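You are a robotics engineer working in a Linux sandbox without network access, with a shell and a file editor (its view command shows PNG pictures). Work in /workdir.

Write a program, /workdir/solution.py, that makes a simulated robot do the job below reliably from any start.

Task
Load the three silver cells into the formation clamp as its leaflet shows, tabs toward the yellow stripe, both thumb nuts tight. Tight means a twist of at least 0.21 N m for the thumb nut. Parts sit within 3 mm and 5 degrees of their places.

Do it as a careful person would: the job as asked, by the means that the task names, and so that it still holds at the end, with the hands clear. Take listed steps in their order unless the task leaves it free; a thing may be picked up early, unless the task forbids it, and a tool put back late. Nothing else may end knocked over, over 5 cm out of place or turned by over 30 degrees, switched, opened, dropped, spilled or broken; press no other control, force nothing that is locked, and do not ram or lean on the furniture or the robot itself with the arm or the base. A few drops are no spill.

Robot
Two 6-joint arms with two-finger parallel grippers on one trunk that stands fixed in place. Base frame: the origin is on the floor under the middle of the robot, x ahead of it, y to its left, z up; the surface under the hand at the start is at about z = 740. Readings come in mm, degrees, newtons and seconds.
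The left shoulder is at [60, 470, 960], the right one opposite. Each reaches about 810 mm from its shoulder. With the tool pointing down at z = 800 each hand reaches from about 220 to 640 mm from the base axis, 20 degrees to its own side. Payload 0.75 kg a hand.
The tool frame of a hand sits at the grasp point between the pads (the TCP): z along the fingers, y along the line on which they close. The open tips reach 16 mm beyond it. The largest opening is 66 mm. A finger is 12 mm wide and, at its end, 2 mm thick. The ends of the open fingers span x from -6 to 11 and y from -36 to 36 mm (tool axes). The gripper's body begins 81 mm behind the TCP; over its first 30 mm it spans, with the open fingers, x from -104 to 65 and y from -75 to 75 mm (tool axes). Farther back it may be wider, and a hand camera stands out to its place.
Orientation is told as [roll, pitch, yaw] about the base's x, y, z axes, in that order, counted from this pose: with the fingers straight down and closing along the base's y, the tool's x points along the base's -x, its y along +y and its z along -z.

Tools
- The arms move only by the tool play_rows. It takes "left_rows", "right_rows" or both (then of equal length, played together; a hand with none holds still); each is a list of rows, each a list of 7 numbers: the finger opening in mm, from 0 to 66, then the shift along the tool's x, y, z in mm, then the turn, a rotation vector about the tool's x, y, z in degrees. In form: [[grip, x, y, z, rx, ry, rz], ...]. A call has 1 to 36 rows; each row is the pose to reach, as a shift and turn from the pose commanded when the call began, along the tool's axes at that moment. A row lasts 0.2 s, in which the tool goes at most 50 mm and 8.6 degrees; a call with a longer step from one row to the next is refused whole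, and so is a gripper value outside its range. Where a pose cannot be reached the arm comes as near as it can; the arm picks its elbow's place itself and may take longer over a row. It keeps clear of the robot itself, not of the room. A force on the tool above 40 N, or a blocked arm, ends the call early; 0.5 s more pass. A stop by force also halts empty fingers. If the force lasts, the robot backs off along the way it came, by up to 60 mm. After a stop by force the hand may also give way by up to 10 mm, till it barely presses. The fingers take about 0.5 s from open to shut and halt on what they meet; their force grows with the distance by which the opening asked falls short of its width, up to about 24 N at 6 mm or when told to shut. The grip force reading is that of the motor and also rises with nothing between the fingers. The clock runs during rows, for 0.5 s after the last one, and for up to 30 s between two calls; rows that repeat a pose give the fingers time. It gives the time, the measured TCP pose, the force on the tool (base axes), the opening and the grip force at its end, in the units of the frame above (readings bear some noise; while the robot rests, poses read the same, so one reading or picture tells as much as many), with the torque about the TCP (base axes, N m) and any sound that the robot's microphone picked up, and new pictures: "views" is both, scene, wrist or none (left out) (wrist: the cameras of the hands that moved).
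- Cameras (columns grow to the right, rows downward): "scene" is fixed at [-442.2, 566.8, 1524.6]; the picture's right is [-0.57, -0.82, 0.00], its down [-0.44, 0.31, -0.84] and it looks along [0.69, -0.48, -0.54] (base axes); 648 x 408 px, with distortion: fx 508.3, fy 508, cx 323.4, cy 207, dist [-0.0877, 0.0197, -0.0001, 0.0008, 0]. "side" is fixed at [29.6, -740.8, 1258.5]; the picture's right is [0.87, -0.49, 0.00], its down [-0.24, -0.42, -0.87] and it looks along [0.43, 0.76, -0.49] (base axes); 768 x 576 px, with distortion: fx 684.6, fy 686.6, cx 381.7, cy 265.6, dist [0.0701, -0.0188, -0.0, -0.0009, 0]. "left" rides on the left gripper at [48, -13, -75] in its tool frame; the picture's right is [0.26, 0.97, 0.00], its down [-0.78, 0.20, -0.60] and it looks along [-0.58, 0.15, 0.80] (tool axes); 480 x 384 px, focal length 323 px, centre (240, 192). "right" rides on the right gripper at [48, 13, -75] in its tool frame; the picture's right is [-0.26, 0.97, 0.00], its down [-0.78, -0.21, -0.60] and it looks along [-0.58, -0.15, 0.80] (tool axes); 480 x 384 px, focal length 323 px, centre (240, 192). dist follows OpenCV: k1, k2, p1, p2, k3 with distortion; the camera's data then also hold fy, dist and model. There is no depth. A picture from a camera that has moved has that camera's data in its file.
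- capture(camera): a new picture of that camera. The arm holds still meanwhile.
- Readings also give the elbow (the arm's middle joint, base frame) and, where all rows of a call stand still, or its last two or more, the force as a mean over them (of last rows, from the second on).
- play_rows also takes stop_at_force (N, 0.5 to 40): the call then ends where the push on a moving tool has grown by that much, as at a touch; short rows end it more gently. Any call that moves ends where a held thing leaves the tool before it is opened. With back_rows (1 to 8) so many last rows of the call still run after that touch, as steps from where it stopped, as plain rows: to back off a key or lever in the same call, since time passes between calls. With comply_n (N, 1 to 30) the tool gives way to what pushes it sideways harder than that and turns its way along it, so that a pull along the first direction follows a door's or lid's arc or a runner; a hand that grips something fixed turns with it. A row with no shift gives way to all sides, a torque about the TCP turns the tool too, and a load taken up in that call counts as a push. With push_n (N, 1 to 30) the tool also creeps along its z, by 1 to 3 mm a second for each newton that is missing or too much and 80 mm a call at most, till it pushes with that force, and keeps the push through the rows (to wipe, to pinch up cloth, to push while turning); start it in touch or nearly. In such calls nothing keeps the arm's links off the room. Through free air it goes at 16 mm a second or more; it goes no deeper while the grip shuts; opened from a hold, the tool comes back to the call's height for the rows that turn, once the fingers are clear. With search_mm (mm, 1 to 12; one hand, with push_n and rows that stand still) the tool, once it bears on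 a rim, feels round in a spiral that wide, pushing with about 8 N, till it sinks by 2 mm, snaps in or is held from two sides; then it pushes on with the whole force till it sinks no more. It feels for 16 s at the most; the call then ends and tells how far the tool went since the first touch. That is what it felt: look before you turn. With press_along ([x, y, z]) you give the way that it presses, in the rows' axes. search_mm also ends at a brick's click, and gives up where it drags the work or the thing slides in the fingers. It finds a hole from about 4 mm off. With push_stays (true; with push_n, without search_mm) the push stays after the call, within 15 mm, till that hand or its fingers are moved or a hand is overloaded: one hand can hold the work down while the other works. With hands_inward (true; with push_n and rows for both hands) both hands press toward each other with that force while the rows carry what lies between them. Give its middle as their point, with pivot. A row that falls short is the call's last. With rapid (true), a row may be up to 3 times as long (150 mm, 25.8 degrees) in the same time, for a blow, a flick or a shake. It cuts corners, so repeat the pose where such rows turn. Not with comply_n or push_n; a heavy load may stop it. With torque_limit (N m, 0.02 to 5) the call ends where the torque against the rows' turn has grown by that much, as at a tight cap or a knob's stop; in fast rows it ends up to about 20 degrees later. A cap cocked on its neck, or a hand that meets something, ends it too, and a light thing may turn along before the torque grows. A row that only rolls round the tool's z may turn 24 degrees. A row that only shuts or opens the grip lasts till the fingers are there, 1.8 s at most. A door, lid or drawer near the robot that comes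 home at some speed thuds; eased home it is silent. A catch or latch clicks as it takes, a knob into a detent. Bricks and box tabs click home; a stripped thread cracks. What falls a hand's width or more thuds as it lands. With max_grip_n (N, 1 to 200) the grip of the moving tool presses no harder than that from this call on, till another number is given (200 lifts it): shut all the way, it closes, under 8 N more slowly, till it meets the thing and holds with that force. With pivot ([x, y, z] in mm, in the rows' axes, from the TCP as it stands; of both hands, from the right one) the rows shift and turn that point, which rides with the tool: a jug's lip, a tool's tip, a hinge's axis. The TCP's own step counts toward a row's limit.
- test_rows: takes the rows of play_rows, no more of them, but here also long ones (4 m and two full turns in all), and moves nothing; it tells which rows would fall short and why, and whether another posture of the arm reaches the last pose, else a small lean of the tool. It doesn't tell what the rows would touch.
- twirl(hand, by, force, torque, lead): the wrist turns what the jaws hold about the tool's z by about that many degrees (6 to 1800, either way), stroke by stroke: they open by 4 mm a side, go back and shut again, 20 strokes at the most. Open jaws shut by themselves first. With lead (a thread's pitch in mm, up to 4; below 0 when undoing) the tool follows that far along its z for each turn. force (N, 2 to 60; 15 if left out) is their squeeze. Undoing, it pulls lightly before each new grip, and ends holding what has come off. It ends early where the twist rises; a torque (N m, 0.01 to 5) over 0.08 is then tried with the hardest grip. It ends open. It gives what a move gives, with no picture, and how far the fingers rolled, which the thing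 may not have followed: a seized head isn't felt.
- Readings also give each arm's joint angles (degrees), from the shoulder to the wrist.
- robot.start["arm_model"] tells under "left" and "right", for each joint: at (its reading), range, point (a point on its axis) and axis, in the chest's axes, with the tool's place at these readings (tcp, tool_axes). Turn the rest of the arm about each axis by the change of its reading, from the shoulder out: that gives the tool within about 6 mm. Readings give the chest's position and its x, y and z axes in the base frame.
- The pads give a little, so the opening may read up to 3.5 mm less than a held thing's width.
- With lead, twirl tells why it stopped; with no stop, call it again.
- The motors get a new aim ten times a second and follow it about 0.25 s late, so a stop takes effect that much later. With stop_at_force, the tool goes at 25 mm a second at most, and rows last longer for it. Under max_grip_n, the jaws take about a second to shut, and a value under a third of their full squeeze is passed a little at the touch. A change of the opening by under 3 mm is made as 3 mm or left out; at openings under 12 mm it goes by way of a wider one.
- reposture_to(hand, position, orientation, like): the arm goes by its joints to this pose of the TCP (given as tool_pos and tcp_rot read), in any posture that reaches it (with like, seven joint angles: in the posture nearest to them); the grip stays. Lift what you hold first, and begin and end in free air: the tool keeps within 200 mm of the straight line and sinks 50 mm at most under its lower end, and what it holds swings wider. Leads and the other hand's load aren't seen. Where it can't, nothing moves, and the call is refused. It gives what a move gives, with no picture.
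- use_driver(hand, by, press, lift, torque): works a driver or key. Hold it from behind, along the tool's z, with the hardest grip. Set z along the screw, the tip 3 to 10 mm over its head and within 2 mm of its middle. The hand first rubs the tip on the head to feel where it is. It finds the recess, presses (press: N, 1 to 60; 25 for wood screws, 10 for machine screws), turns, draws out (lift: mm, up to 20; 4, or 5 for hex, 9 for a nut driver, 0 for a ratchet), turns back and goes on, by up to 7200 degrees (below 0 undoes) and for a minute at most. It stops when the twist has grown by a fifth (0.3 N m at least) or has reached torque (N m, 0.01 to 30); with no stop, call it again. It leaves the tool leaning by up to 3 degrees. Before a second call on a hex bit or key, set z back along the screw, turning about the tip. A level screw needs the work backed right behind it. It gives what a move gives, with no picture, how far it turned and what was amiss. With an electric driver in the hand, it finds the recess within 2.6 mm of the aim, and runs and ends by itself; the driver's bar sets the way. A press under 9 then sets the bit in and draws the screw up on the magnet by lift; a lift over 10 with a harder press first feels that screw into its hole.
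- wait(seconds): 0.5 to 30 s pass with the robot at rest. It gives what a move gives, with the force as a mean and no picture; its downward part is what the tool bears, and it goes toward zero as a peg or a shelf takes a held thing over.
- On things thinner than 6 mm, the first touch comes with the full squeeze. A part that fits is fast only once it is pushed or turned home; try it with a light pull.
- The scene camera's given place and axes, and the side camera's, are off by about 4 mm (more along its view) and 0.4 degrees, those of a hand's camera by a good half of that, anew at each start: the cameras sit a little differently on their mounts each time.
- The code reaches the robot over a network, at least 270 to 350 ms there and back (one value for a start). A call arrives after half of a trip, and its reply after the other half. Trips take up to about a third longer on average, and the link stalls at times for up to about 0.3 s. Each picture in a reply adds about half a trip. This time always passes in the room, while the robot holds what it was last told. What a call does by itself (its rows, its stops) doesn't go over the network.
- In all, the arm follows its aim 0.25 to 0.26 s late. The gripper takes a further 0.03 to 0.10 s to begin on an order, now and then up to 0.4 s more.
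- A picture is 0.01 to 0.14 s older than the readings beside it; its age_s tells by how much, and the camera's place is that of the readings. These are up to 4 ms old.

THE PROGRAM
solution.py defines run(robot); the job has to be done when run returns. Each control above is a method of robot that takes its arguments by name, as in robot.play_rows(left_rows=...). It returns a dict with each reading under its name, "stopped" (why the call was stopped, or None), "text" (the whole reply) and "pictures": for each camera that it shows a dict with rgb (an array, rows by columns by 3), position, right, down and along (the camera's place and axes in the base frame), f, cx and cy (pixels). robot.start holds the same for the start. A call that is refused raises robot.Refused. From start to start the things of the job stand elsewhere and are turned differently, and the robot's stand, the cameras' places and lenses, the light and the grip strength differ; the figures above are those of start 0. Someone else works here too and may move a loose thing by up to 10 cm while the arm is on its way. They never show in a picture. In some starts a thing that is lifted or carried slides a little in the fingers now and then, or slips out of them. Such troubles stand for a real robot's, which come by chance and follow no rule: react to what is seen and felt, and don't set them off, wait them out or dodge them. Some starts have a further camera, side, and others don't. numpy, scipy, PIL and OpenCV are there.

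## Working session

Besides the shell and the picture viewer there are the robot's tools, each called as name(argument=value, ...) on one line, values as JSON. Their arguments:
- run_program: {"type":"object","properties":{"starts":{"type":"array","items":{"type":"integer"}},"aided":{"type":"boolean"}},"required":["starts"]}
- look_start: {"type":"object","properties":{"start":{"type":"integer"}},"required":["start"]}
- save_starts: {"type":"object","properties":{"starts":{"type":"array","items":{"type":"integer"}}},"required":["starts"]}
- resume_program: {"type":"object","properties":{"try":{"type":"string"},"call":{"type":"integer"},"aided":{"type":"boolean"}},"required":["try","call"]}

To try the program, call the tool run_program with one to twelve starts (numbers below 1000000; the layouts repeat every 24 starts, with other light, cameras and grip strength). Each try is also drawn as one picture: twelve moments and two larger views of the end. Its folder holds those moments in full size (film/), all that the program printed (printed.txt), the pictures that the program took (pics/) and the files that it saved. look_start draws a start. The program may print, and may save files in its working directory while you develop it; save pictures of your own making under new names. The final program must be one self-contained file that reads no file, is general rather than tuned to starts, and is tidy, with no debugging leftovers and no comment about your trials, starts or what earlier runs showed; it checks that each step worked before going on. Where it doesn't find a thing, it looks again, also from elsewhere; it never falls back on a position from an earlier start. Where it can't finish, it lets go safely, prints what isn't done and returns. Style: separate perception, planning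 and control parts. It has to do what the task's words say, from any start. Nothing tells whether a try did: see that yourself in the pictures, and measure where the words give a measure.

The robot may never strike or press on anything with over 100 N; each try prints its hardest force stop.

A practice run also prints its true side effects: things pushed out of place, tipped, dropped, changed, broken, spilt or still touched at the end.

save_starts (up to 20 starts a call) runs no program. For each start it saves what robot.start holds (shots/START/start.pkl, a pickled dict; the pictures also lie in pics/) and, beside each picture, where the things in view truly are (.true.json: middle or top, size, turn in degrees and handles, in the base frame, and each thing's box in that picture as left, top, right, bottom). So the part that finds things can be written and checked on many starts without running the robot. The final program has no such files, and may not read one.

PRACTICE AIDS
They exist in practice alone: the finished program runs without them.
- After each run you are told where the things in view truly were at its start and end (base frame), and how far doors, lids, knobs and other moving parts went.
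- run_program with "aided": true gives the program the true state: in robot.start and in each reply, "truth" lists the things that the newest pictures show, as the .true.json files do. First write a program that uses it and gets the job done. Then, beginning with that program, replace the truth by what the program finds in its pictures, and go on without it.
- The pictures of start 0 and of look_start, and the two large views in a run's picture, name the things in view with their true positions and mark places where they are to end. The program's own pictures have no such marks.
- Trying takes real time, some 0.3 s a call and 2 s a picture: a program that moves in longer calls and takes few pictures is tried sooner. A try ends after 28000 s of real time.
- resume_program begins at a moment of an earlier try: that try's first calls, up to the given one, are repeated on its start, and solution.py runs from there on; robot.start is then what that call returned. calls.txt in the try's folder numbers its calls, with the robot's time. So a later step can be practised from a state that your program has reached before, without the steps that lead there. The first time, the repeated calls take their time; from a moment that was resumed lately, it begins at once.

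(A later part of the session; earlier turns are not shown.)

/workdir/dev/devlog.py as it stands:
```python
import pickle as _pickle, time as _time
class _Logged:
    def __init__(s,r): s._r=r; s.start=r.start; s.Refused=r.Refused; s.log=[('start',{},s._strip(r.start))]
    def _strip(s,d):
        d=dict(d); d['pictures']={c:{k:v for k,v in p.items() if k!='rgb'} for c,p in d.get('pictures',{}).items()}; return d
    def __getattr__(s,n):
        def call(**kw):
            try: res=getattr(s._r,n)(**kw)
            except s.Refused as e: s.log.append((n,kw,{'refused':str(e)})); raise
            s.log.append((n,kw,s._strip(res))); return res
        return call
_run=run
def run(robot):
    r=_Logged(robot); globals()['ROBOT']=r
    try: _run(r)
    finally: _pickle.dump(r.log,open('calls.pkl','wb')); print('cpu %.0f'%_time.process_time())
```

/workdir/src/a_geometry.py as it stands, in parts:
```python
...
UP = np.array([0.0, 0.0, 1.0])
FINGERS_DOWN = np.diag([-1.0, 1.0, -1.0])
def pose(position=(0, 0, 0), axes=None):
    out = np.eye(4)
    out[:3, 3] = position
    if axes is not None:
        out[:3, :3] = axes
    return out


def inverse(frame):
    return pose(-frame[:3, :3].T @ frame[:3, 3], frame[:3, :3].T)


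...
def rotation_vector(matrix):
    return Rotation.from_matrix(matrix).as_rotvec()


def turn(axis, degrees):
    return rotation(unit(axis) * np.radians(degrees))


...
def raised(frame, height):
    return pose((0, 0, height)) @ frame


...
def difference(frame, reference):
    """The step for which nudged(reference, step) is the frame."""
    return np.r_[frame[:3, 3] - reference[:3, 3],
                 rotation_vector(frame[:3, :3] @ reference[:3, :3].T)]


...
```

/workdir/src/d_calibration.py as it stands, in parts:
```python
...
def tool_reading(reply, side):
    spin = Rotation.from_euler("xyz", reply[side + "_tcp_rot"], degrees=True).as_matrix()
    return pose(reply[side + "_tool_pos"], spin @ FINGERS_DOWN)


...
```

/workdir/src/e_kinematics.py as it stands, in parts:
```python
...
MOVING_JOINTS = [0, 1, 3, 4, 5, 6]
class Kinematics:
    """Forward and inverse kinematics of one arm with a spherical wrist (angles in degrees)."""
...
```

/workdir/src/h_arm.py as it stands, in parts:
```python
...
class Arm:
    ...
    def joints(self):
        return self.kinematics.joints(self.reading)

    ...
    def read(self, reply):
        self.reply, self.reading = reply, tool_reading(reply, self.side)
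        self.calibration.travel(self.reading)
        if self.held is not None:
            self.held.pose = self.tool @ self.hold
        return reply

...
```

```bash
cd /workdir && cat > dev/u2.py <<'EOF'
import sys,pickle,glob
exec(''.join(open(f).read() for f in sorted(glob.glob('/workdir/src/*.py'))))
np.set_printoptions(suppress=True,linewidth=200,precision=2,floatmode='fixed',sign=' ')
L=pickle.load(open('/workdir/runs/007_start11/log.pkl','rb'))
st=L[0][1]; h='right'; K=Kinematics(st,h); prev=None
print(len(L))
for tag,r in L[1:110]:
    if r.get('hand')!=h: continue
    qr=np.array(r[h+'_joint angles'])[MOVING_JOINTS]; qc=K.joints(r['cmd'])
    if prev is not None: print('%-8s'%tag,'%5.1f'%r['time_s'],'dcmd',qc-prev[0],'dq',(qr-prev[1]).round(1),'lag',qc-qr)
    prev=qc,qr
EOF
python3 dev/u2.py | cut -c1-175
```

```text
147
j0         7.0 dcmd [ 0.40 -0.01  0.01  0.00 -0.00 -0.00] dq [ 0.00  0.10 -0.30  0.00  0.10  0.00] lag [-0.07  0.15 -0.33 -0.14  0.00 -0.36]
j0         8.0 dcmd [ 0.40  0.00  0.00  0.00  0.00 -0.00] dq [ 0.10  0.20 -0.30  0.00  0.20  0.00] lag [ 0.23 -0.05 -0.03 -0.14 -0.20 -0.36]
j0         9.1 dcmd [ 0.40 -0.00  0.00  0.00 -0.00 -0.00] dq [ 0.40  0.00 -0.20  0.00  0.10 -0.10] lag [ 0.23 -0.05  0.17 -0.14 -0.30 -0.26]
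j0        10.1 dcmd [ 0.40 -0.00  0.00  0.00  0.00 -0.00] dq [ 0.40  0.10 -0.10  0.00 -0.20  0.00] lag [ 0.23 -0.15  0.27 -0.14 -0.10 -0.26]
j0        11.1 dcmd [ 0.10  0.00 -0.00  0.00  0.00 -0.00] dq [ 0.10  0.00  0.10  0.00  0.30  0.00] lag [ 0.23 -0.15  0.17 -0.14 -0.40 -0.26]
j0        12.2 dcmd [ 0.10  0.00 -0.00  0.00  0.00 -0.00] dq [ 0.10  0.00 -0.10  0.00  0.00  0.00] lag [ 0.23 -0.15  0.27 -0.14 -0.40 -0.26]
j0        13.2 dcmd [ 0.10  0.00  0.00  0.00 -0.00 -0.00] dq [ 0.10  0.00 -0.10  0.00  0.10  0.00] lag [ 0.23 -0.15  0.37 -0.14 -0.50 -0.26]
j0        14.3 dcmd [-0.30 -0.00  0.00 -0.00 -0.00  0.00] dq [ 0.00  0.00 -0.10  0.00  0.00 -0.10] lag [-0.07 -0.15  0.47 -0.14 -0.50 -0.16]
j0        15.4 dcmd [-0.30  0.00  0.00 -0.00 -0.00  0.00] dq [ 0.00  0.30 -0.50  0.00  0.30  0.00] lag [-0.37 -0.45  0.97 -0.14 -0.80 -0.16]
j0        16.4 dcmd [-0.30  0.00 -0.00 -0.00  0.00  0.00] dq [-0.30  0.00 -0.10  0.00 -0.20  0.00] lag [-0.37 -0.45  1.07 -0.14 -0.60 -0.16]
j0        17.5 dcmd [-0.30  0.00 -0.00 -0.00  0.00  0.00] dq [-0.30  0.00  0.20 -0.10  0.20  0.00] lag [-0.37 -0.45  0.87 -0.04 -0.80 -0.16]
j0        18.6 dcmd [-0.30 -0.00  0.00 -0.00 -0.00  0.00] dq [-0.30  0.00  0.30  0.00 -0.10  0.00] lag [-0.37 -0.45  0.57 -0.04 -0.70 -0.16]
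j0        19.6 dcmd [-0.30  0.00  0.00 -0.00 -0.00  0.00] dq [-0.40  0.00 -0.10  0.00  0.20 -0.10] lag [-0.27 -0.45  0.67 -0.04 -0.90 -0.06]
j0        20.6 dcmd [-0.30  0.00  0.00 -0.00 -0.00  0.00] dq [-0.40  0.00  0.00  0.20 -0.30  0.00] lag [-0.17 -0.45  0.67 -0.24 -0.60 -0.06]
j0        21.7 dcmd [-0.30 -0.00  0.00 -0.00 -0.00  0.00] dq [-0.20  0.00 -0.10  0.00  0.30  0.00] lag [-0.27 -0.45  0.77 -0.24 -0.90 -0.06]
j0        22.7 dcmd [-0.10 -0.00  0.00 -0.00 -0.00  0.00] dq [-0.10  0.00 -0.10  0.00  0.10  0.00] lag [-0.27 -0.45  0.87 -0.24 -1.00 -0.06]
j0        23.8 dcmd [-0.10  0.00  0.00 -0.00 -0.00  0.00] dq [-0.10  0.00  0.00  0.00  0.00  0.00] lag [-0.27 -0.45  0.87 -0.24 -1.00 -0.06]
j0        24.8 dcmd [-0.10 -0.00  0.00 -0.00  0.00  0.00] dq [ 0.00  0.00  0.00  0.00  0.00  0.00] lag [-0.37 -0.45  0.87 -0.24 -1.00 -0.06]
j0        25.8 dcmd [ 0.80  0.00 -0.00  0.00  0.00 -0.00] dq [ 0.00  0.00 -0.10  0.00 -0.10  0.10] lag [ 0.43 -0.45  0.97 -0.24 -0.90 -0.16]
j1        26.9 dcmd [ 0.00  0.60  0.00 -0.00 -0.00  0.00] dq [ 0.10  0.20  0.00  0.00 -0.20  0.00] lag [ 0.33 -0.05  0.97 -0.24 -0.70 -0.16]
j1        27.9 dcmd [ 0.00  0.60 -0.00 -0.00 -0.00  0.00] dq [ 0.00  0.80  0.00  0.00  0.00  0.00] lag [ 0.33 -0.25  0.97 -0.24 -0.70 -0.16]
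j1        28.9 dcmd [ 0.00  0.60  0.00 -0.00 -0.00  0.00] dq [ 0.00  0.70  0.00 -0.20  0.10  0.00] lag [ 0.33 -0.35  0.97 -0.04 -0.80 -0.16]
j1        29.9 dcmd [ 0.00  0.60 -0.00 -0.00 -0.00  0.00] dq [ 0.10  0.40 -0.10  0.20 -0.20  0.00] lag [ 0.23 -0.15  1.07 -0.24 -0.60 -0.16]
j1        31.0 dcmd [ 0.00  0.15  0.00 -0.00 -0.00  0.00] dq [ 0.00  0.10  0.30  0.00 -0.40  0.00] lag [ 0.23 -0.10  0.77 -0.24 -0.20 -0.16]
j1        32.0 dcmd [ 0.00  0.15 -0.00 -0.00 -0.00  0.00] dq [ 0.00  0.30  0.00 -0.20  0.50  0.00] lag [ 0.23 -0.25  0.77 -0.04 -0.70 -0.16]
j1        33.1 dcmd [ 0.00  0.15 -0.00 -0.00 -0.00  0.00] dq [ 0.00  0.00  0.00  0.00 -0.20  0.00] lag [ 0.23 -0.10  0.77 -0.04 -0.50 -0.16]
j1        34.2 dcmd [-0.00 -0.45 -0.00  0.00  0.00 -0.00] dq [ 0.00  0.00 -0.20  0.00  0.50  0.00] lag [ 0.23 -0.55  0.97 -0.04 -1.00 -0.16]
j1        35.2 dcmd [-0.00 -0.45  0.00  0.00  0.00 -0.00] dq [ 0.00  0.00  0.00  0.10 -0.10  0.00] lag [ 0.23 -1.00  0.97 -0.14 -0.90 -0.16]
j1        36.2 dcmd [-0.00 -0.45 -0.00  0.00  0.00 -0.00] dq [ 0.00  0.00  0.00  0.00 -0.30  0.00] lag [ 0.23 -1.45  0.97 -0.14 -0.60 -0.16]
j1        37.3 dcmd [-0.00 -0.45 -0.00  0.00  0.00 -0.00] dq [ 0.00 -0.20  0.10  0.00  0.10  0.00] lag [ 0.23 -1.70  0.87 -0.14 -0.70 -0.16]
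j1        38.3 dcmd [-0.00 -0.45  0.00  0.00  0.00 -0.00] dq [ 0.00 -0.30  0.20  0.10  0.00  0.00] lag [ 0.23 -1.85  0.67 -0.24 -0.70 -0.16]
j1        39.4 dcmd [-0.00 -0.45  0.00  0.00  0.00 -0.00] dq [ 0.00 -0.70 -0.10 -0.10 -0.30  0.00] lag [ 0.23 -1.60  0.77 -0.14 -0.40 -0.16]
j1        40.4 dcmd [-0.00 -0.45 -0.00  0.00  0.00 -0.00] dq [ 0.00 -0.10  0.00  0.00  0.50  0.00] lag [ 0.23 -1.95  0.77 -0.14 -0.90 -0.16]
j1        41.4 dcmd [-0.00 -0.45  0.00  0.00  0.00 -0.00] dq [ 0.00 -0.80  0.10  0.20 -0.40  0.00] lag [ 0.23 -1.60  0.67 -0.34 -0.50 -0.16]
j1        42.6 dcmd [-0.00 -0.15  0.00  0.00  0.00 -0.00] dq [ 0.00 -0.10 -0.20  0.00  0.20  0.00] lag [ 0.23 -1.65  0.87 -0.34 -0.70 -0.16]
j1        43.6 dcmd [-0.00 -0.15 -0.00  0.00  0.00 -0.00] dq [ 0.00 -0.10  0.10 -0.10 -0.30  0.00] lag [ 0.23 -1.70  0.77 -0.24 -0.40 -0.16]
j1        44.6 dcmd [-0.00 -0.15  0.00  0.00  0.00 -0.00] dq [ 0.00 -0.10  0.00  0.00  0.20  0.00] lag [ 0.23 -1.75  0.77 -0.24 -0.60 -0.16]
j1        45.6 dcmd [ 0.00  1.20 -0.00 -0.00 -0.00  0.00] dq [ 0.00  0.00  0.00 -0.10  0.00  0.00] lag [ 0.23 -0.55  0.77 -0.14 -0.60 -0.16]
j2        46.7 dcmd [-0.00  0.00  0.40 -0.00  0.00  0.00] dq [ 0.00  0.00  0.30  0.00 -0.40  0.00] lag [ 0.23 -0.55  0.87 -0.14 -0.20 -0.16]
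j2        47.7 dcmd [-0.00  0.00  0.40 -0.00  0.00  0.00] dq [ 0.00  0.00  0.10  0.10  0.30  0.00] lag [ 0.23 -0.55  1.17 -0.24 -0.50 -0.16]
j2        48.8 dcmd [-0.00  0.00  0.40 -0.00  0.00  0.00] dq [ 0.00  0.00  0.90  0.10 -0.30  0.00] lag [ 0.23 -0.55  0.67 -0.34 -0.20 -0.16]
j2        49.8 dcmd [-0.00  0.00  0.40 -0.00  0.00  0.00] dq [ 0.00  0.00  0.10 -0.10  0.40 -0.10] lag [ 0.23 -0.55  0.97 -0.24 -0.60 -0.06]
j2        50.8 dcmd [-0.00  0.00  0.10 -0.00  0.00  0.00] dq [ 0.00  0.10 -0.10  0.00  0.30  0.00] lag [ 0.23 -0.65  1.17 -0.24 -0.90 -0.06]
j2        51.9 dcmd [-0.00  0.00  0.10 -0.00  0.00  0.00] dq [ 0.00  0.00  0.00  0.00 -0.10  0.00] lag [ 0.23 -0.65  1.27 -0.24 -0.80 -0.06]
j2        52.9 dcmd [-0.00  0.00  0.10 -0.00  0.00  0.00] dq [ 0.00  0.00  0.30  0.00 -0.30  0.00] lag [ 0.23 -0.65  1.07 -0.24 -0.50 -0.06]
j2        54.1 dcmd [ 0.00 -0.00 -0.30  0.00 -0.00 -0.00] dq [ 0.10  0.00  0.00  0.00  0.20  0.00] lag [ 0.13 -0.65  0.77 -0.24 -0.70 -0.06]
j2        55.1 dcmd [ 0.00 -0.00 -0.30  0.00 -0.00 -0.00] dq [ 0.00  0.00  0.00 -0.10 -0.30  0.00] lag [ 0.13 -0.65  0.47 -0.14 -0.40 -0.06]
j2        56.2 dcmd [ 0.00 -0.00 -0.30  0.00 -0.00 -0.00] dq [ 0.00  0.00 -0.60  0.00  0.50  0.00] lag [ 0.13 -0.65  0.77 -0.14 -0.90 -0.06]
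j2        57.2 dcmd [ 0.00 -0.00 -0.30  0.00 -0.00 -0.00] dq [ 0.00  0.00 -0.60  0.10  0.20  0.00] lag [ 0.13 -0.65  1.07 -0.24 -1.10 -0.06]
j2        58.2 dcmd [ 0.00 -0.00 -0.30  0.00 -0.00 -0.00] dq [ 0.00  0.00  0.00 -0.10 -0.40  0.00] lag [ 0.13 -0.65  0.77 -0.14 -0.70 -0.06]
j2        59.3 dcmd [ 0.00 -0.00 -0.30  0.00 -0.00 -0.00] dq [ 0.00  0.00 -0.60  0.10  0.30  0.00] lag [ 0.13 -0.65  1.07 -0.24 -1.00 -0.06]
j2        60.3 dcmd [ 0.00 -0.00 -0.30  0.00 -0.00 -0.00] dq [ 0.00  0.00 -0.20  0.00  0.10  0.00] lag [ 0.13 -0.65  0.97 -0.24 -1.10 -0.06]
j2        61.3 dcmd [ 0.00 -0.00 -0.30  0.00 -0.00 -0.00] dq [ 0.00  0.00  0.00 -0.10 -0.60  0.00] lag [ 0.13 -0.65  0.67 -0.14 -0.50 -0.06]
j2        62.3 dcmd [ 0.00 -0.00 -0.10  0.00 -0.00 -0.00] dq [ 0.00  0.00 -0.30  0.00  0.30  0.00] lag [ 0.13 -0.65  0.87 -0.14 -0.80 -0.06]
j2        63.4 dcmd [ 0.00 -0.00 -0.10  0.00 -0.00 -0.00] dq [ 0.00  0.00 -0.20  0.00  0.20  0.00] lag [ 0.13 -0.65  0.97 -0.14 -1.00 -0.06]
j2        64.4 dcmd [ 0.00 -0.00 -0.10  0.00 -0.00 -0.00] dq [ 0.00  0.00 -0.10  0.10 -0.50  0.00] lag [ 0.13 -0.65  0.97 -0.24 -0.50 -0.06]
j2        65.4 dcmd [-0.00  0.00  0.80 -0.00  0.00  0.00] dq [ 0.00  0.00  0.40  0.00  0.40  0.00] lag [ 0.13 -0.65  1.37 -0.24 -0.90 -0.06]
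j3        66.5 dcmd [-0.00 -0.00 -0.00  0.40  0.00 -0.00] dq [ 0.00  0.00  0.00  0.30 -0.10  0.00] lag [ 0.13 -0.65  1.37 -0.14 -0.80 -0.06]
j3        67.6 dcmd [-0.00 -0.00 -0.00  0.40  0.00 -0.00] dq [ 0.00  0.00  0.00  0.40  0.00  0.00] lag [ 0.13 -0.65  1.37 -0.14 -0.80 -0.06]
j3        68.7 dcmd [-0.00 -0.00 -0.00  0.40  0.00 -0.00] dq [ 0.00  0.00  0.20  0.30  0.10  0.00] lag [ 0.13 -0.65  1.17 -0.04 -0.90 -0.06]
j3        69.8 dcmd [-0.00 -0.00 -0.00  0.40  0.00 -0.00] dq [ 0.00  0.00 -0.10  0.20  0.00  0.00] lag [ 0.13 -0.65  1.27  0.16 -0.90 -0.06]
j3        70.8 dcmd [-0.00 -0.00 -0.00  0.10  0.00 -0.00] dq [ 0.00  0.00  0.00  0.30  0.00  0.00] lag [ 0.13 -0.65  1.27 -0.04 -0.90 -0.06]
j3        71.9 dcmd [-0.00 -0.00 -0.00  0.10  0.00 -0.00] dq [ 0.00  0.00  0.10  0.00  0.00  0.00] lag [ 0.13 -0.65  1.17  0.06 -0.90 -0.06]
j3        72.9 dcmd [-0.00 -0.00 -0.00  0.10  0.00 -0.00] dq [ 0.00  0.00  0.00  0.00  0.00  0.00] lag [ 0.13 -0.65  1.17  0.16 -0.90 -0.06]
j3        74.0 dcmd [ 0.00  0.00  0.00 -0.30 -0.00  0.00] dq [ 0.00  0.00  0.10  0.00 -0.10  0.00] lag [ 0.13 -0.65  1.07 -0.14 -0.80 -0.06]
j3        75.0 dcmd [ 0.00  0.00  0.00 -0.30 -0.00  0.00] dq [ 0.00  0.00  0.00  0.00  0.00  0.00] lag [ 0.13 -0.65  1.07 -0.44 -0.80 -0.06]
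j3        76.0 dcmd [ 0.00  0.00  0.00 -0.30 -0.00  0.00] dq [ 0.00  0.10  0.60 -0.30 -0.60  0.00] lag [ 0.13 -0.75  0.47 -0.44 -0.20 -0.06]
j3        77.1 dcmd [ 0.00  0.00  0.00 -0.30 -0.00  0.00] dq [ 0.00 -0.10  0.00 -0.30  0.20  0.00] lag [ 0.13 -0.65  0.47 -0.44 -0.40 -0.06]
j3        78.1 dcmd [ 0.00  0.00  0.00 -0.30 -0.00  0.00] dq [ 0.00  0.00 -0.50 -0.30  0.60  0.00] lag [ 0.13 -0.65  0.97 -0.44 -1.00 -0.06]
j3        79.1 dcmd [ 0.00  0.00  0.00 -0.30 -0.00  0.00] dq [ 0.00  0.00 -0.10 -0.40  0.00  0.00] lag [ 0.13 -0.65  1.07 -0.34 -1.00 -0.06]
j3        80.2 dcmd [ 0.00  0.00  0.00 -0.30 -0.00  0.00] dq [ 0.00  0.00  0.00 -0.20 -0.10  0.10] lag [ 0.13 -0.65  1.07 -0.44 -0.90 -0.16]
j3        81.2 dcmd [ 0.00  0.00  0.00 -0.30 -0.00  0.00] dq [ 0.00  0.10 -0.10 -0.30 -0.10  0.00] lag [ 0.13 -0.75  1.17 -0.44 -0.80 -0.16]
j3        82.3 dcmd [ 0.00  0.00  0.00 -0.10 -0.00  0.00] dq [ 0.00  0.00  0.10  0.00 -0.10  0.00] lag [ 0.13 -0.75  1.07 -0.54 -0.70 -0.16]
j3        83.3 dcmd [ 0.00  0.00  0.00 -0.10 -0.00  0.00] dq [ 0.00  0.00 -0.10 -0.10  0.20  0.00] lag [ 0.13 -0.75  1.17 -0.54 -0.90 -0.16]
j3        84.3 dcmd [ 0.00  0.00  0.00 -0.10 -0.00  0.00] dq [ 0.00  0.00  0.00 -0.20 -0.10  0.00] lag [ 0.13 -0.75  1.17 -0.44 -0.80 -0.16]
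j3        85.4 dcmd [-0.00 -0.00 -0.00  0.80  0.00 -0.00] dq [ 0.00  0.00  0.00  0.40  0.30 -0.10] lag [ 0.13 -0.75  1.17 -0.04 -1.10 -0.06]
j4        86.4 dcmd [-0.00 -0.00 -0.00 -0.00  0.40  0.00] dq [ 0.00  0.00  0.00  0.00 -0.10  0.00] lag [ 0.13 -0.75  1.17 -0.04 -0.60 -0.06]
j4        87.4 dcmd [-0.00 -0.00 -0.00 -0.00  0.40  0.00] dq [ 0.00  0.00  0.20  0.00  0.10  0.00] lag [ 0.13 -0.75  0.97 -0.04 -0.30 -0.06]
j4        88.5 dcmd [-0.00 -0.00 -0.00 -0.00  0.40  0.00] dq [ 0.00  0.00  0.00  0.20  0.60  0.00] lag [ 0.13 -0.75  0.97 -0.24 -0.50 -0.06]
j4        89.5 dcmd [-0.00 -0.00 -0.00 -0.00  0.40  0.00] dq [ 0.00  0.00  0.20 -0.10  0.20  0.10] lag [ 0.13 -0.75  0.77 -0.14 -0.30 -0.16]
j4        90.5 dcmd [-0.00 -0.00 -0.00 -0.00  0.10  0.00] dq [ 0.00  0.00  0.00  0.00  0.00  0.00] lag [ 0.13 -0.75  0.77 -0.14 -0.20 -0.16]
j4        91.6 dcmd [-0.00 -0.00 -0.00 -0.00  0.10  0.00] dq [ 0.00  0.00  0.00  0.00  0.00  0.00] lag [ 0.13 -0.75  0.77 -0.14 -0.10 -0.16]
j4        92.6 dcmd [-0.00 -0.00 -0.00 -0.00  0.10  0.00] dq [ 0.00  0.00  0.40  0.00  0.00  0.00] lag [ 0.13 -0.75  0.37 -0.14  0.00 -0.16]
j4        93.6 dcmd [ 0.00  0.00  0.00  0.00 -0.30 -0.00] dq [ 0.00  0.00 -0.40  0.00  0.60  0.00] lag [ 0.13 -0.75  0.77 -0.14 -0.90 -0.16]
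j4        94.7 dcmd [ 0.00  0.00  0.00  0.00 -0.30 -0.00] dq [ 0.00  0.00  0.00  0.00 -0.30  0.00] lag [ 0.13 -0.75  0.77 -0.14 -0.90 -0.16]
j4        95.7 dcmd [ 0.00  0.00  0.00  0.00 -0.30 -0.00] dq [ 0.00  0.00 -0.10  0.10 -0.30  0.00] lag [ 0.13 -0.75  0.87 -0.24 -0.90 -0.16]
j4        96.9 dcmd [ 0.00  0.00  0.00  0.00 -0.30 -0.00] dq [ 0.00  0.00  0.00 -0.10 -0.50  0.00] lag [ 0.13 -0.75  0.87 -0.14 -0.70 -0.16]
j4        98.0 dcmd [ 0.00  0.00  0.00  0.00 -0.30 -0.00] dq [ 0.00  0.00  0.00  0.10 -0.20  0.00] lag [ 0.13 -0.75  0.87 -0.24 -0.80 -0.16]
j4        99.0 dcmd [ 0.00  0.00  0.00  0.00 -0.30 -0.00] dq [ 0.00  0.00  0.00 -0.10 -0.40  0.00] lag [ 0.13 -0.75  0.87 -0.14 -0.70 -0.16]
j4       100.0 dcmd [ 0.00  0.00  0.00  0.00 -0.30 -0.00] dq [ 0.00  0.00 -0.30  0.00  0.20  0.00] lag [ 0.13 -0.75  1.17 -0.14 -1.20 -0.16]
j4       101.0 dcmd [ 0.00  0.00  0.00  0.00 -0.30 -0.00] dq [ 0.00  0.00  0.10  0.00 -0.80  0.00] lag [ 0.13 -0.75  1.07 -0.14 -0.70 -0.16]
j4       102.1 dcmd [ 0.00  0.00  0.00  0.00 -0.10 -0.00] dq [ 0.00  0.00  0.00  0.00  0.00  0.00] lag [ 0.13 -0.75  1.07 -0.14 -0.80 -0.16]
j4       103.1 dcmd [ 0.00  0.00  0.00  0.00 -0.10 -0.00] dq [ 0.00  0.00 -0.40  0.00  0.40  0.00] lag [ 0.13 -0.75  1.47 -0.14 -1.30 -0.16]
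j4       104.2 dcmd [ 0.00  0.00  0.00  0.00 -0.10 -0.00] dq [ 0.00  0.10 -0.10  0.00  0.00  0.00] lag [ 0.13 -0.85  1.57 -0.14 -1.40 -0.16]
j4       105.2 dcmd [-0.00 -0.00 -0.00 -0.00  0.80  0.00] dq [ 0.10  0.00  0.00 -0.10  0.40  0.00] lag [ 0.03 -0.85  1.57 -0.04 -1.00 -0.16]
j5       106.3 dcmd [ 0.00 -0.00  0.00  0.00 -0.00  0.40] dq [ 0.00  0.00  0.20  0.00 -0.30  0.20] lag [ 0.03 -0.85  1.37 -0.04 -0.70  0.04]
j5       107.3 dcmd [ 0.00 -0.00  0.00  0.00 -0.00  0.40] dq [ 0.00  0.00  0.10  0.00  0.00  0.20] lag [ 0.03 -0.85  1.27 -0.04 -0.70  0.24]
j5       108.3 dcmd [ 0.00 -0.00  0.00  0.00 -0.00  0.40] dq [ 0.00  0.00  0.00  0.00  0.00  0.40] lag [ 0.03 -0.85  1.27 -0.04 -0.70  0.24]
j5       109.4 dcmd [ 0.00 -0.00  0.00  0.00 -0.00  0.40] dq [ 0.00  0.00  0.00  0.00  0.00  0.10] lag [ 0.03 -0.85  1.27 -0.04 -0.70  0.54]
j5       110.4 dcmd [ 0.00 -0.00  0.00  0.00 -0.00  0.10] dq [ 0.00  0.00  0.00  0.00  0.00  0.40] lag [ 0.03 -0.85  1.27 -0.04 -0.70  0.24]
j5       111.4 dcmd [ 0.00 -0.00  0.00  0.00 -0.00  0.10] dq [ 0.00  0.00  0.00  0.00  0.00  0.20] lag [ 0.03 -0.85  1.27 -0.04 -0.70  0.14]
j5       112.5 dcmd [ 0.00 -0.00  0.00  0.00 -0.00  0.10] dq [ 0.00  0.00  0.00  0.00  0.00  0.00] lag [ 0.03 -0.85  1.27 -0.04 -0.70  0.24]
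j5       113.5 dcmd [-0.00  0.00 -0.00 -0.00  0.00 -0.30] dq [ 0.00  0.00 -0.10  0.00  0.00  0.00] lag [ 0.03 -0.85  1.37 -0.04 -0.70 -0.06]
j5       114.6 dcmd [-0.00  0.00 -0.00 -0.00  0.00 -0.30] dq [ 0.00  0.00  0.10  0.00  0.00  0.00] lag [ 0.03 -0.85  1.27 -0.04 -0.70 -0.36]
j5       115.6 dcmd [-0.00  0.00 -0.00 -0.00  0.00 -0.30] dq [ 0.00  0.00  0.00  0.00  0.10 -0.20] lag [ 0.03 -0.85  1.27 -0.04 -0.80 -0.46]
j5       116.6 dcmd [-0.00  0.00 -0.00 -0.00  0.00 -0.30] dq [ 0.00  0.00  0.10  0.10  0.00 -0.30] lag [ 0.03 -0.85  1.17 -0.14 -0.80 -0.46]
j5       117.7 dcmd [-0.00  0.00 -0.00 -0.00  0.00 -0.30] dq [ 0.00  0.00  0.10  0.00  0.20 -0.20] lag [ 0.03 -0.85  1.07 -0.14 -1.00 -0.56]
```

```bash
cd /workdir && cat > dev/exp3.py <<'EOF'
def tool_axes(yaw,lean_dir=0,lean=0):
    return turn([np.sin(np.radians(lean_dir)),-np.cos(np.radians(lean_dir)),0],lean)@turn(UP,yaw)@FINGERS_DOWN
def rpy(R): return Rotation.from_matrix(R@FINGERS_DOWN).as_euler('xyz',degrees=True).tolist()
def run(robot):
    np.set_printoptions(suppress=True,linewidth=200,precision=2,floatmode='fixed',sign=' ')
    out=open('exp.txt','w'); h='right'; K=Kinematics(robot.start,h)
    r=robot.reposture_to(hand='left',position=[300,380,1000],orientation=[0,0,0]); print(r['text'],file=out)
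    def note(tag,r,cmd):
        t=tool_reading(r,h); d=difference(t,cmd)
        print('%-8s'%tag,'%5.1f'%r['time_s'],'pos',d[:3].round(1),'rot',np.degrees(d[3:]).round(1),'lag',K.joints(cmd)-np.array(r[h+'_joint angles'])[MOVING_JOINTS],'F',r[h+'_wrist_force'],file=out)
    def step(cmd,T,n=1,hold=0,**kw):
        rel=inverse(cmd)@T; d=rel[:3,3]; w=np.degrees(rotation_vector(rel[:3,:3]))
        rows=[[66.,*(d*i/n).tolist(),*(w*i/n).tolist()] for i in range(1,n+1)]
        return robot.play_rows(right_rows=rows+[rows[-1]]*hold,**kw)
    for p,R in(([485,-42,880],tool_axes(90,90,12)),([400,-220,860],tool_axes(90))):
        cmd=pose(p,R); r=robot.reposture_to(hand=h,position=p,orientation=rpy(R),like=np.insert(K.joints(cmd),2,0).tolist()); note('repost',r,cmd)
        for i in range(6): note('wait',robot.wait(seconds=0.5),cmd)
        for i in range(2): note('wait5',robot.wait(seconds=5),cmd)
        for i in range(8): note('zero',step(cmd,cmd),cmd)
        for i in range(4): note('wait',robot.wait(seconds=0.5),cmd)
        for i in range(4): note('zero8',step(cmd,cmd,1,8),cmd)
        for k in range(3):
            T=raised(cmd,30); note('up',step(cmd,T,3),T)
            for i in range(2): note('wait',robot.wait(seconds=0.5),T)
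            note('down',step(T,cmd,6),cmd)
            for i in range(2): note('wait',robot.wait(seconds=0.5),cmd)
            for i in range(3): note('zero',step(cmd,cmd),cmd)
        for k in range(2):
            T=raised(cmd,30); note('up',step(cmd,T,3),T)
            note('downslow',step(T,cmd,6,stop_at_force=20),cmd)
            for i in range(3): note('zero',step(cmd,cmd),cmd)
EOF
cat src/a_geometry.py src/b_models.py src/c_vision.py src/d_calibration.py src/e_kinematics.py dev/exp3.py dev/devlog.py > solution.py
```

```text
(no output)
```

run_program(starts=[11])

```text
start 11: the program ran to its end; ended at 192 s after 125 calls; force stops 0; side effects: none; picture: runs/009_start11/film.png
truly, at the start (base frame, mm): cell carrier middle [357.0, 185.0, 754.0], turned -90.0 degrees; bare pouch cell middle [346.0, -205.0, 758.0], turned -90.0 degrees; cell carrier middle [465.0, 185.0, 754.0], turned -90.0 degrees; bare pouch cell middle [454.0, -205.0, 758.0], turned -90.0 degrees; cell carrier middle [573.0, 185.0, 754.0], turned -90.0 degrees; bare pouch cell middle [562.0, -205.0, 758.0], turned -90.0 degrees; pressure plate middle [585.0, -30.0, 752.0], turned -90.0 degrees; die spring middle [335.0, -339.0, 760.0], turned -123.0 degrees; die spring middle [398.0, -117.0, 760.0], turned 74.0 degrees; bridge bar middle [340.0, -30.0, 752.0], turned -90.0 degrees; thumb nut middle [469.0, -335.0, 755.0], turned 178.0 degrees; thumb nut middle [594.0, -342.0, 755.0], turned -25.0 degrees; clamp base middle [471.0, -30.0, 800.0], turned -90.0 degrees; clamp kit board middle [465.0, -30.0, 748.0], turned -90.0 degrees; work t-shirt middle [484.0, -494.0, 786.0], its own corners (two of the hem, then the upper outer ends) [[442.0, -591.0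, 742.0], [460.0, -560.0, 741.0], [523.0, -591.0, 770.0], [510.0, -589.0, 744.0]], the middle of its top edge [506.0, -435.0, 819.0], 12% lying open
truly, at the end (base frame, mm): cell carrier middle [357.0, 185.0, 754.0], turned -90.0 degrees; bare pouch cell middle [346.0, -205.0, 758.0], turned -90.0 degrees; cell carrier middle [465.0, 185.0, 754.0], turned -90.0 degrees; bare pouch cell middle [454.0, -205.0, 758.0], turned -90.0 degrees; cell carrier middle [573.0, 185.0, 754.0], turned -90.0 degrees; bare pouch cell middle [562.0, -205.0, 758.0], turned -90.0 degrees; pressure plate middle [585.0, -30.0, 752.0], turned -90.0 degrees; die spring middle [335.0, -339.0, 760.0], turned -123.0 degrees; die spring middle [398.0, -117.0, 760.0], turned 74.0 degrees; bridge bar middle [340.0, -30.0, 752.0], turned -90.0 degrees; thumb nut middle [469.0, -335.0, 755.0], turned 178.0 degrees; thumb nut middle [594.0, -342.0, 755.0], turned -25.0 degrees; clamp base middle [471.0, -30.0, 800.0], turned -90.0 degrees; clamp kit board middle [465.0, -30.0, 748.0], turned -90.0 degrees; work t-shirt middle [484.0, -494.0, 786.0], its own corners (two of the hem, then the upper outer ends) [[442.0, -591.0, 742.0], [460.0, -560.0, 741.0], [523.0, -591.0, 770.0], [510.0, -589.0, 744.0]], the middle of its top edge [506.0, -435.0, 819.0], 12% lying open; knurled nut middle [592.0, 450.0, 795.0], turned -90.0 degrees
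cpu 1
```

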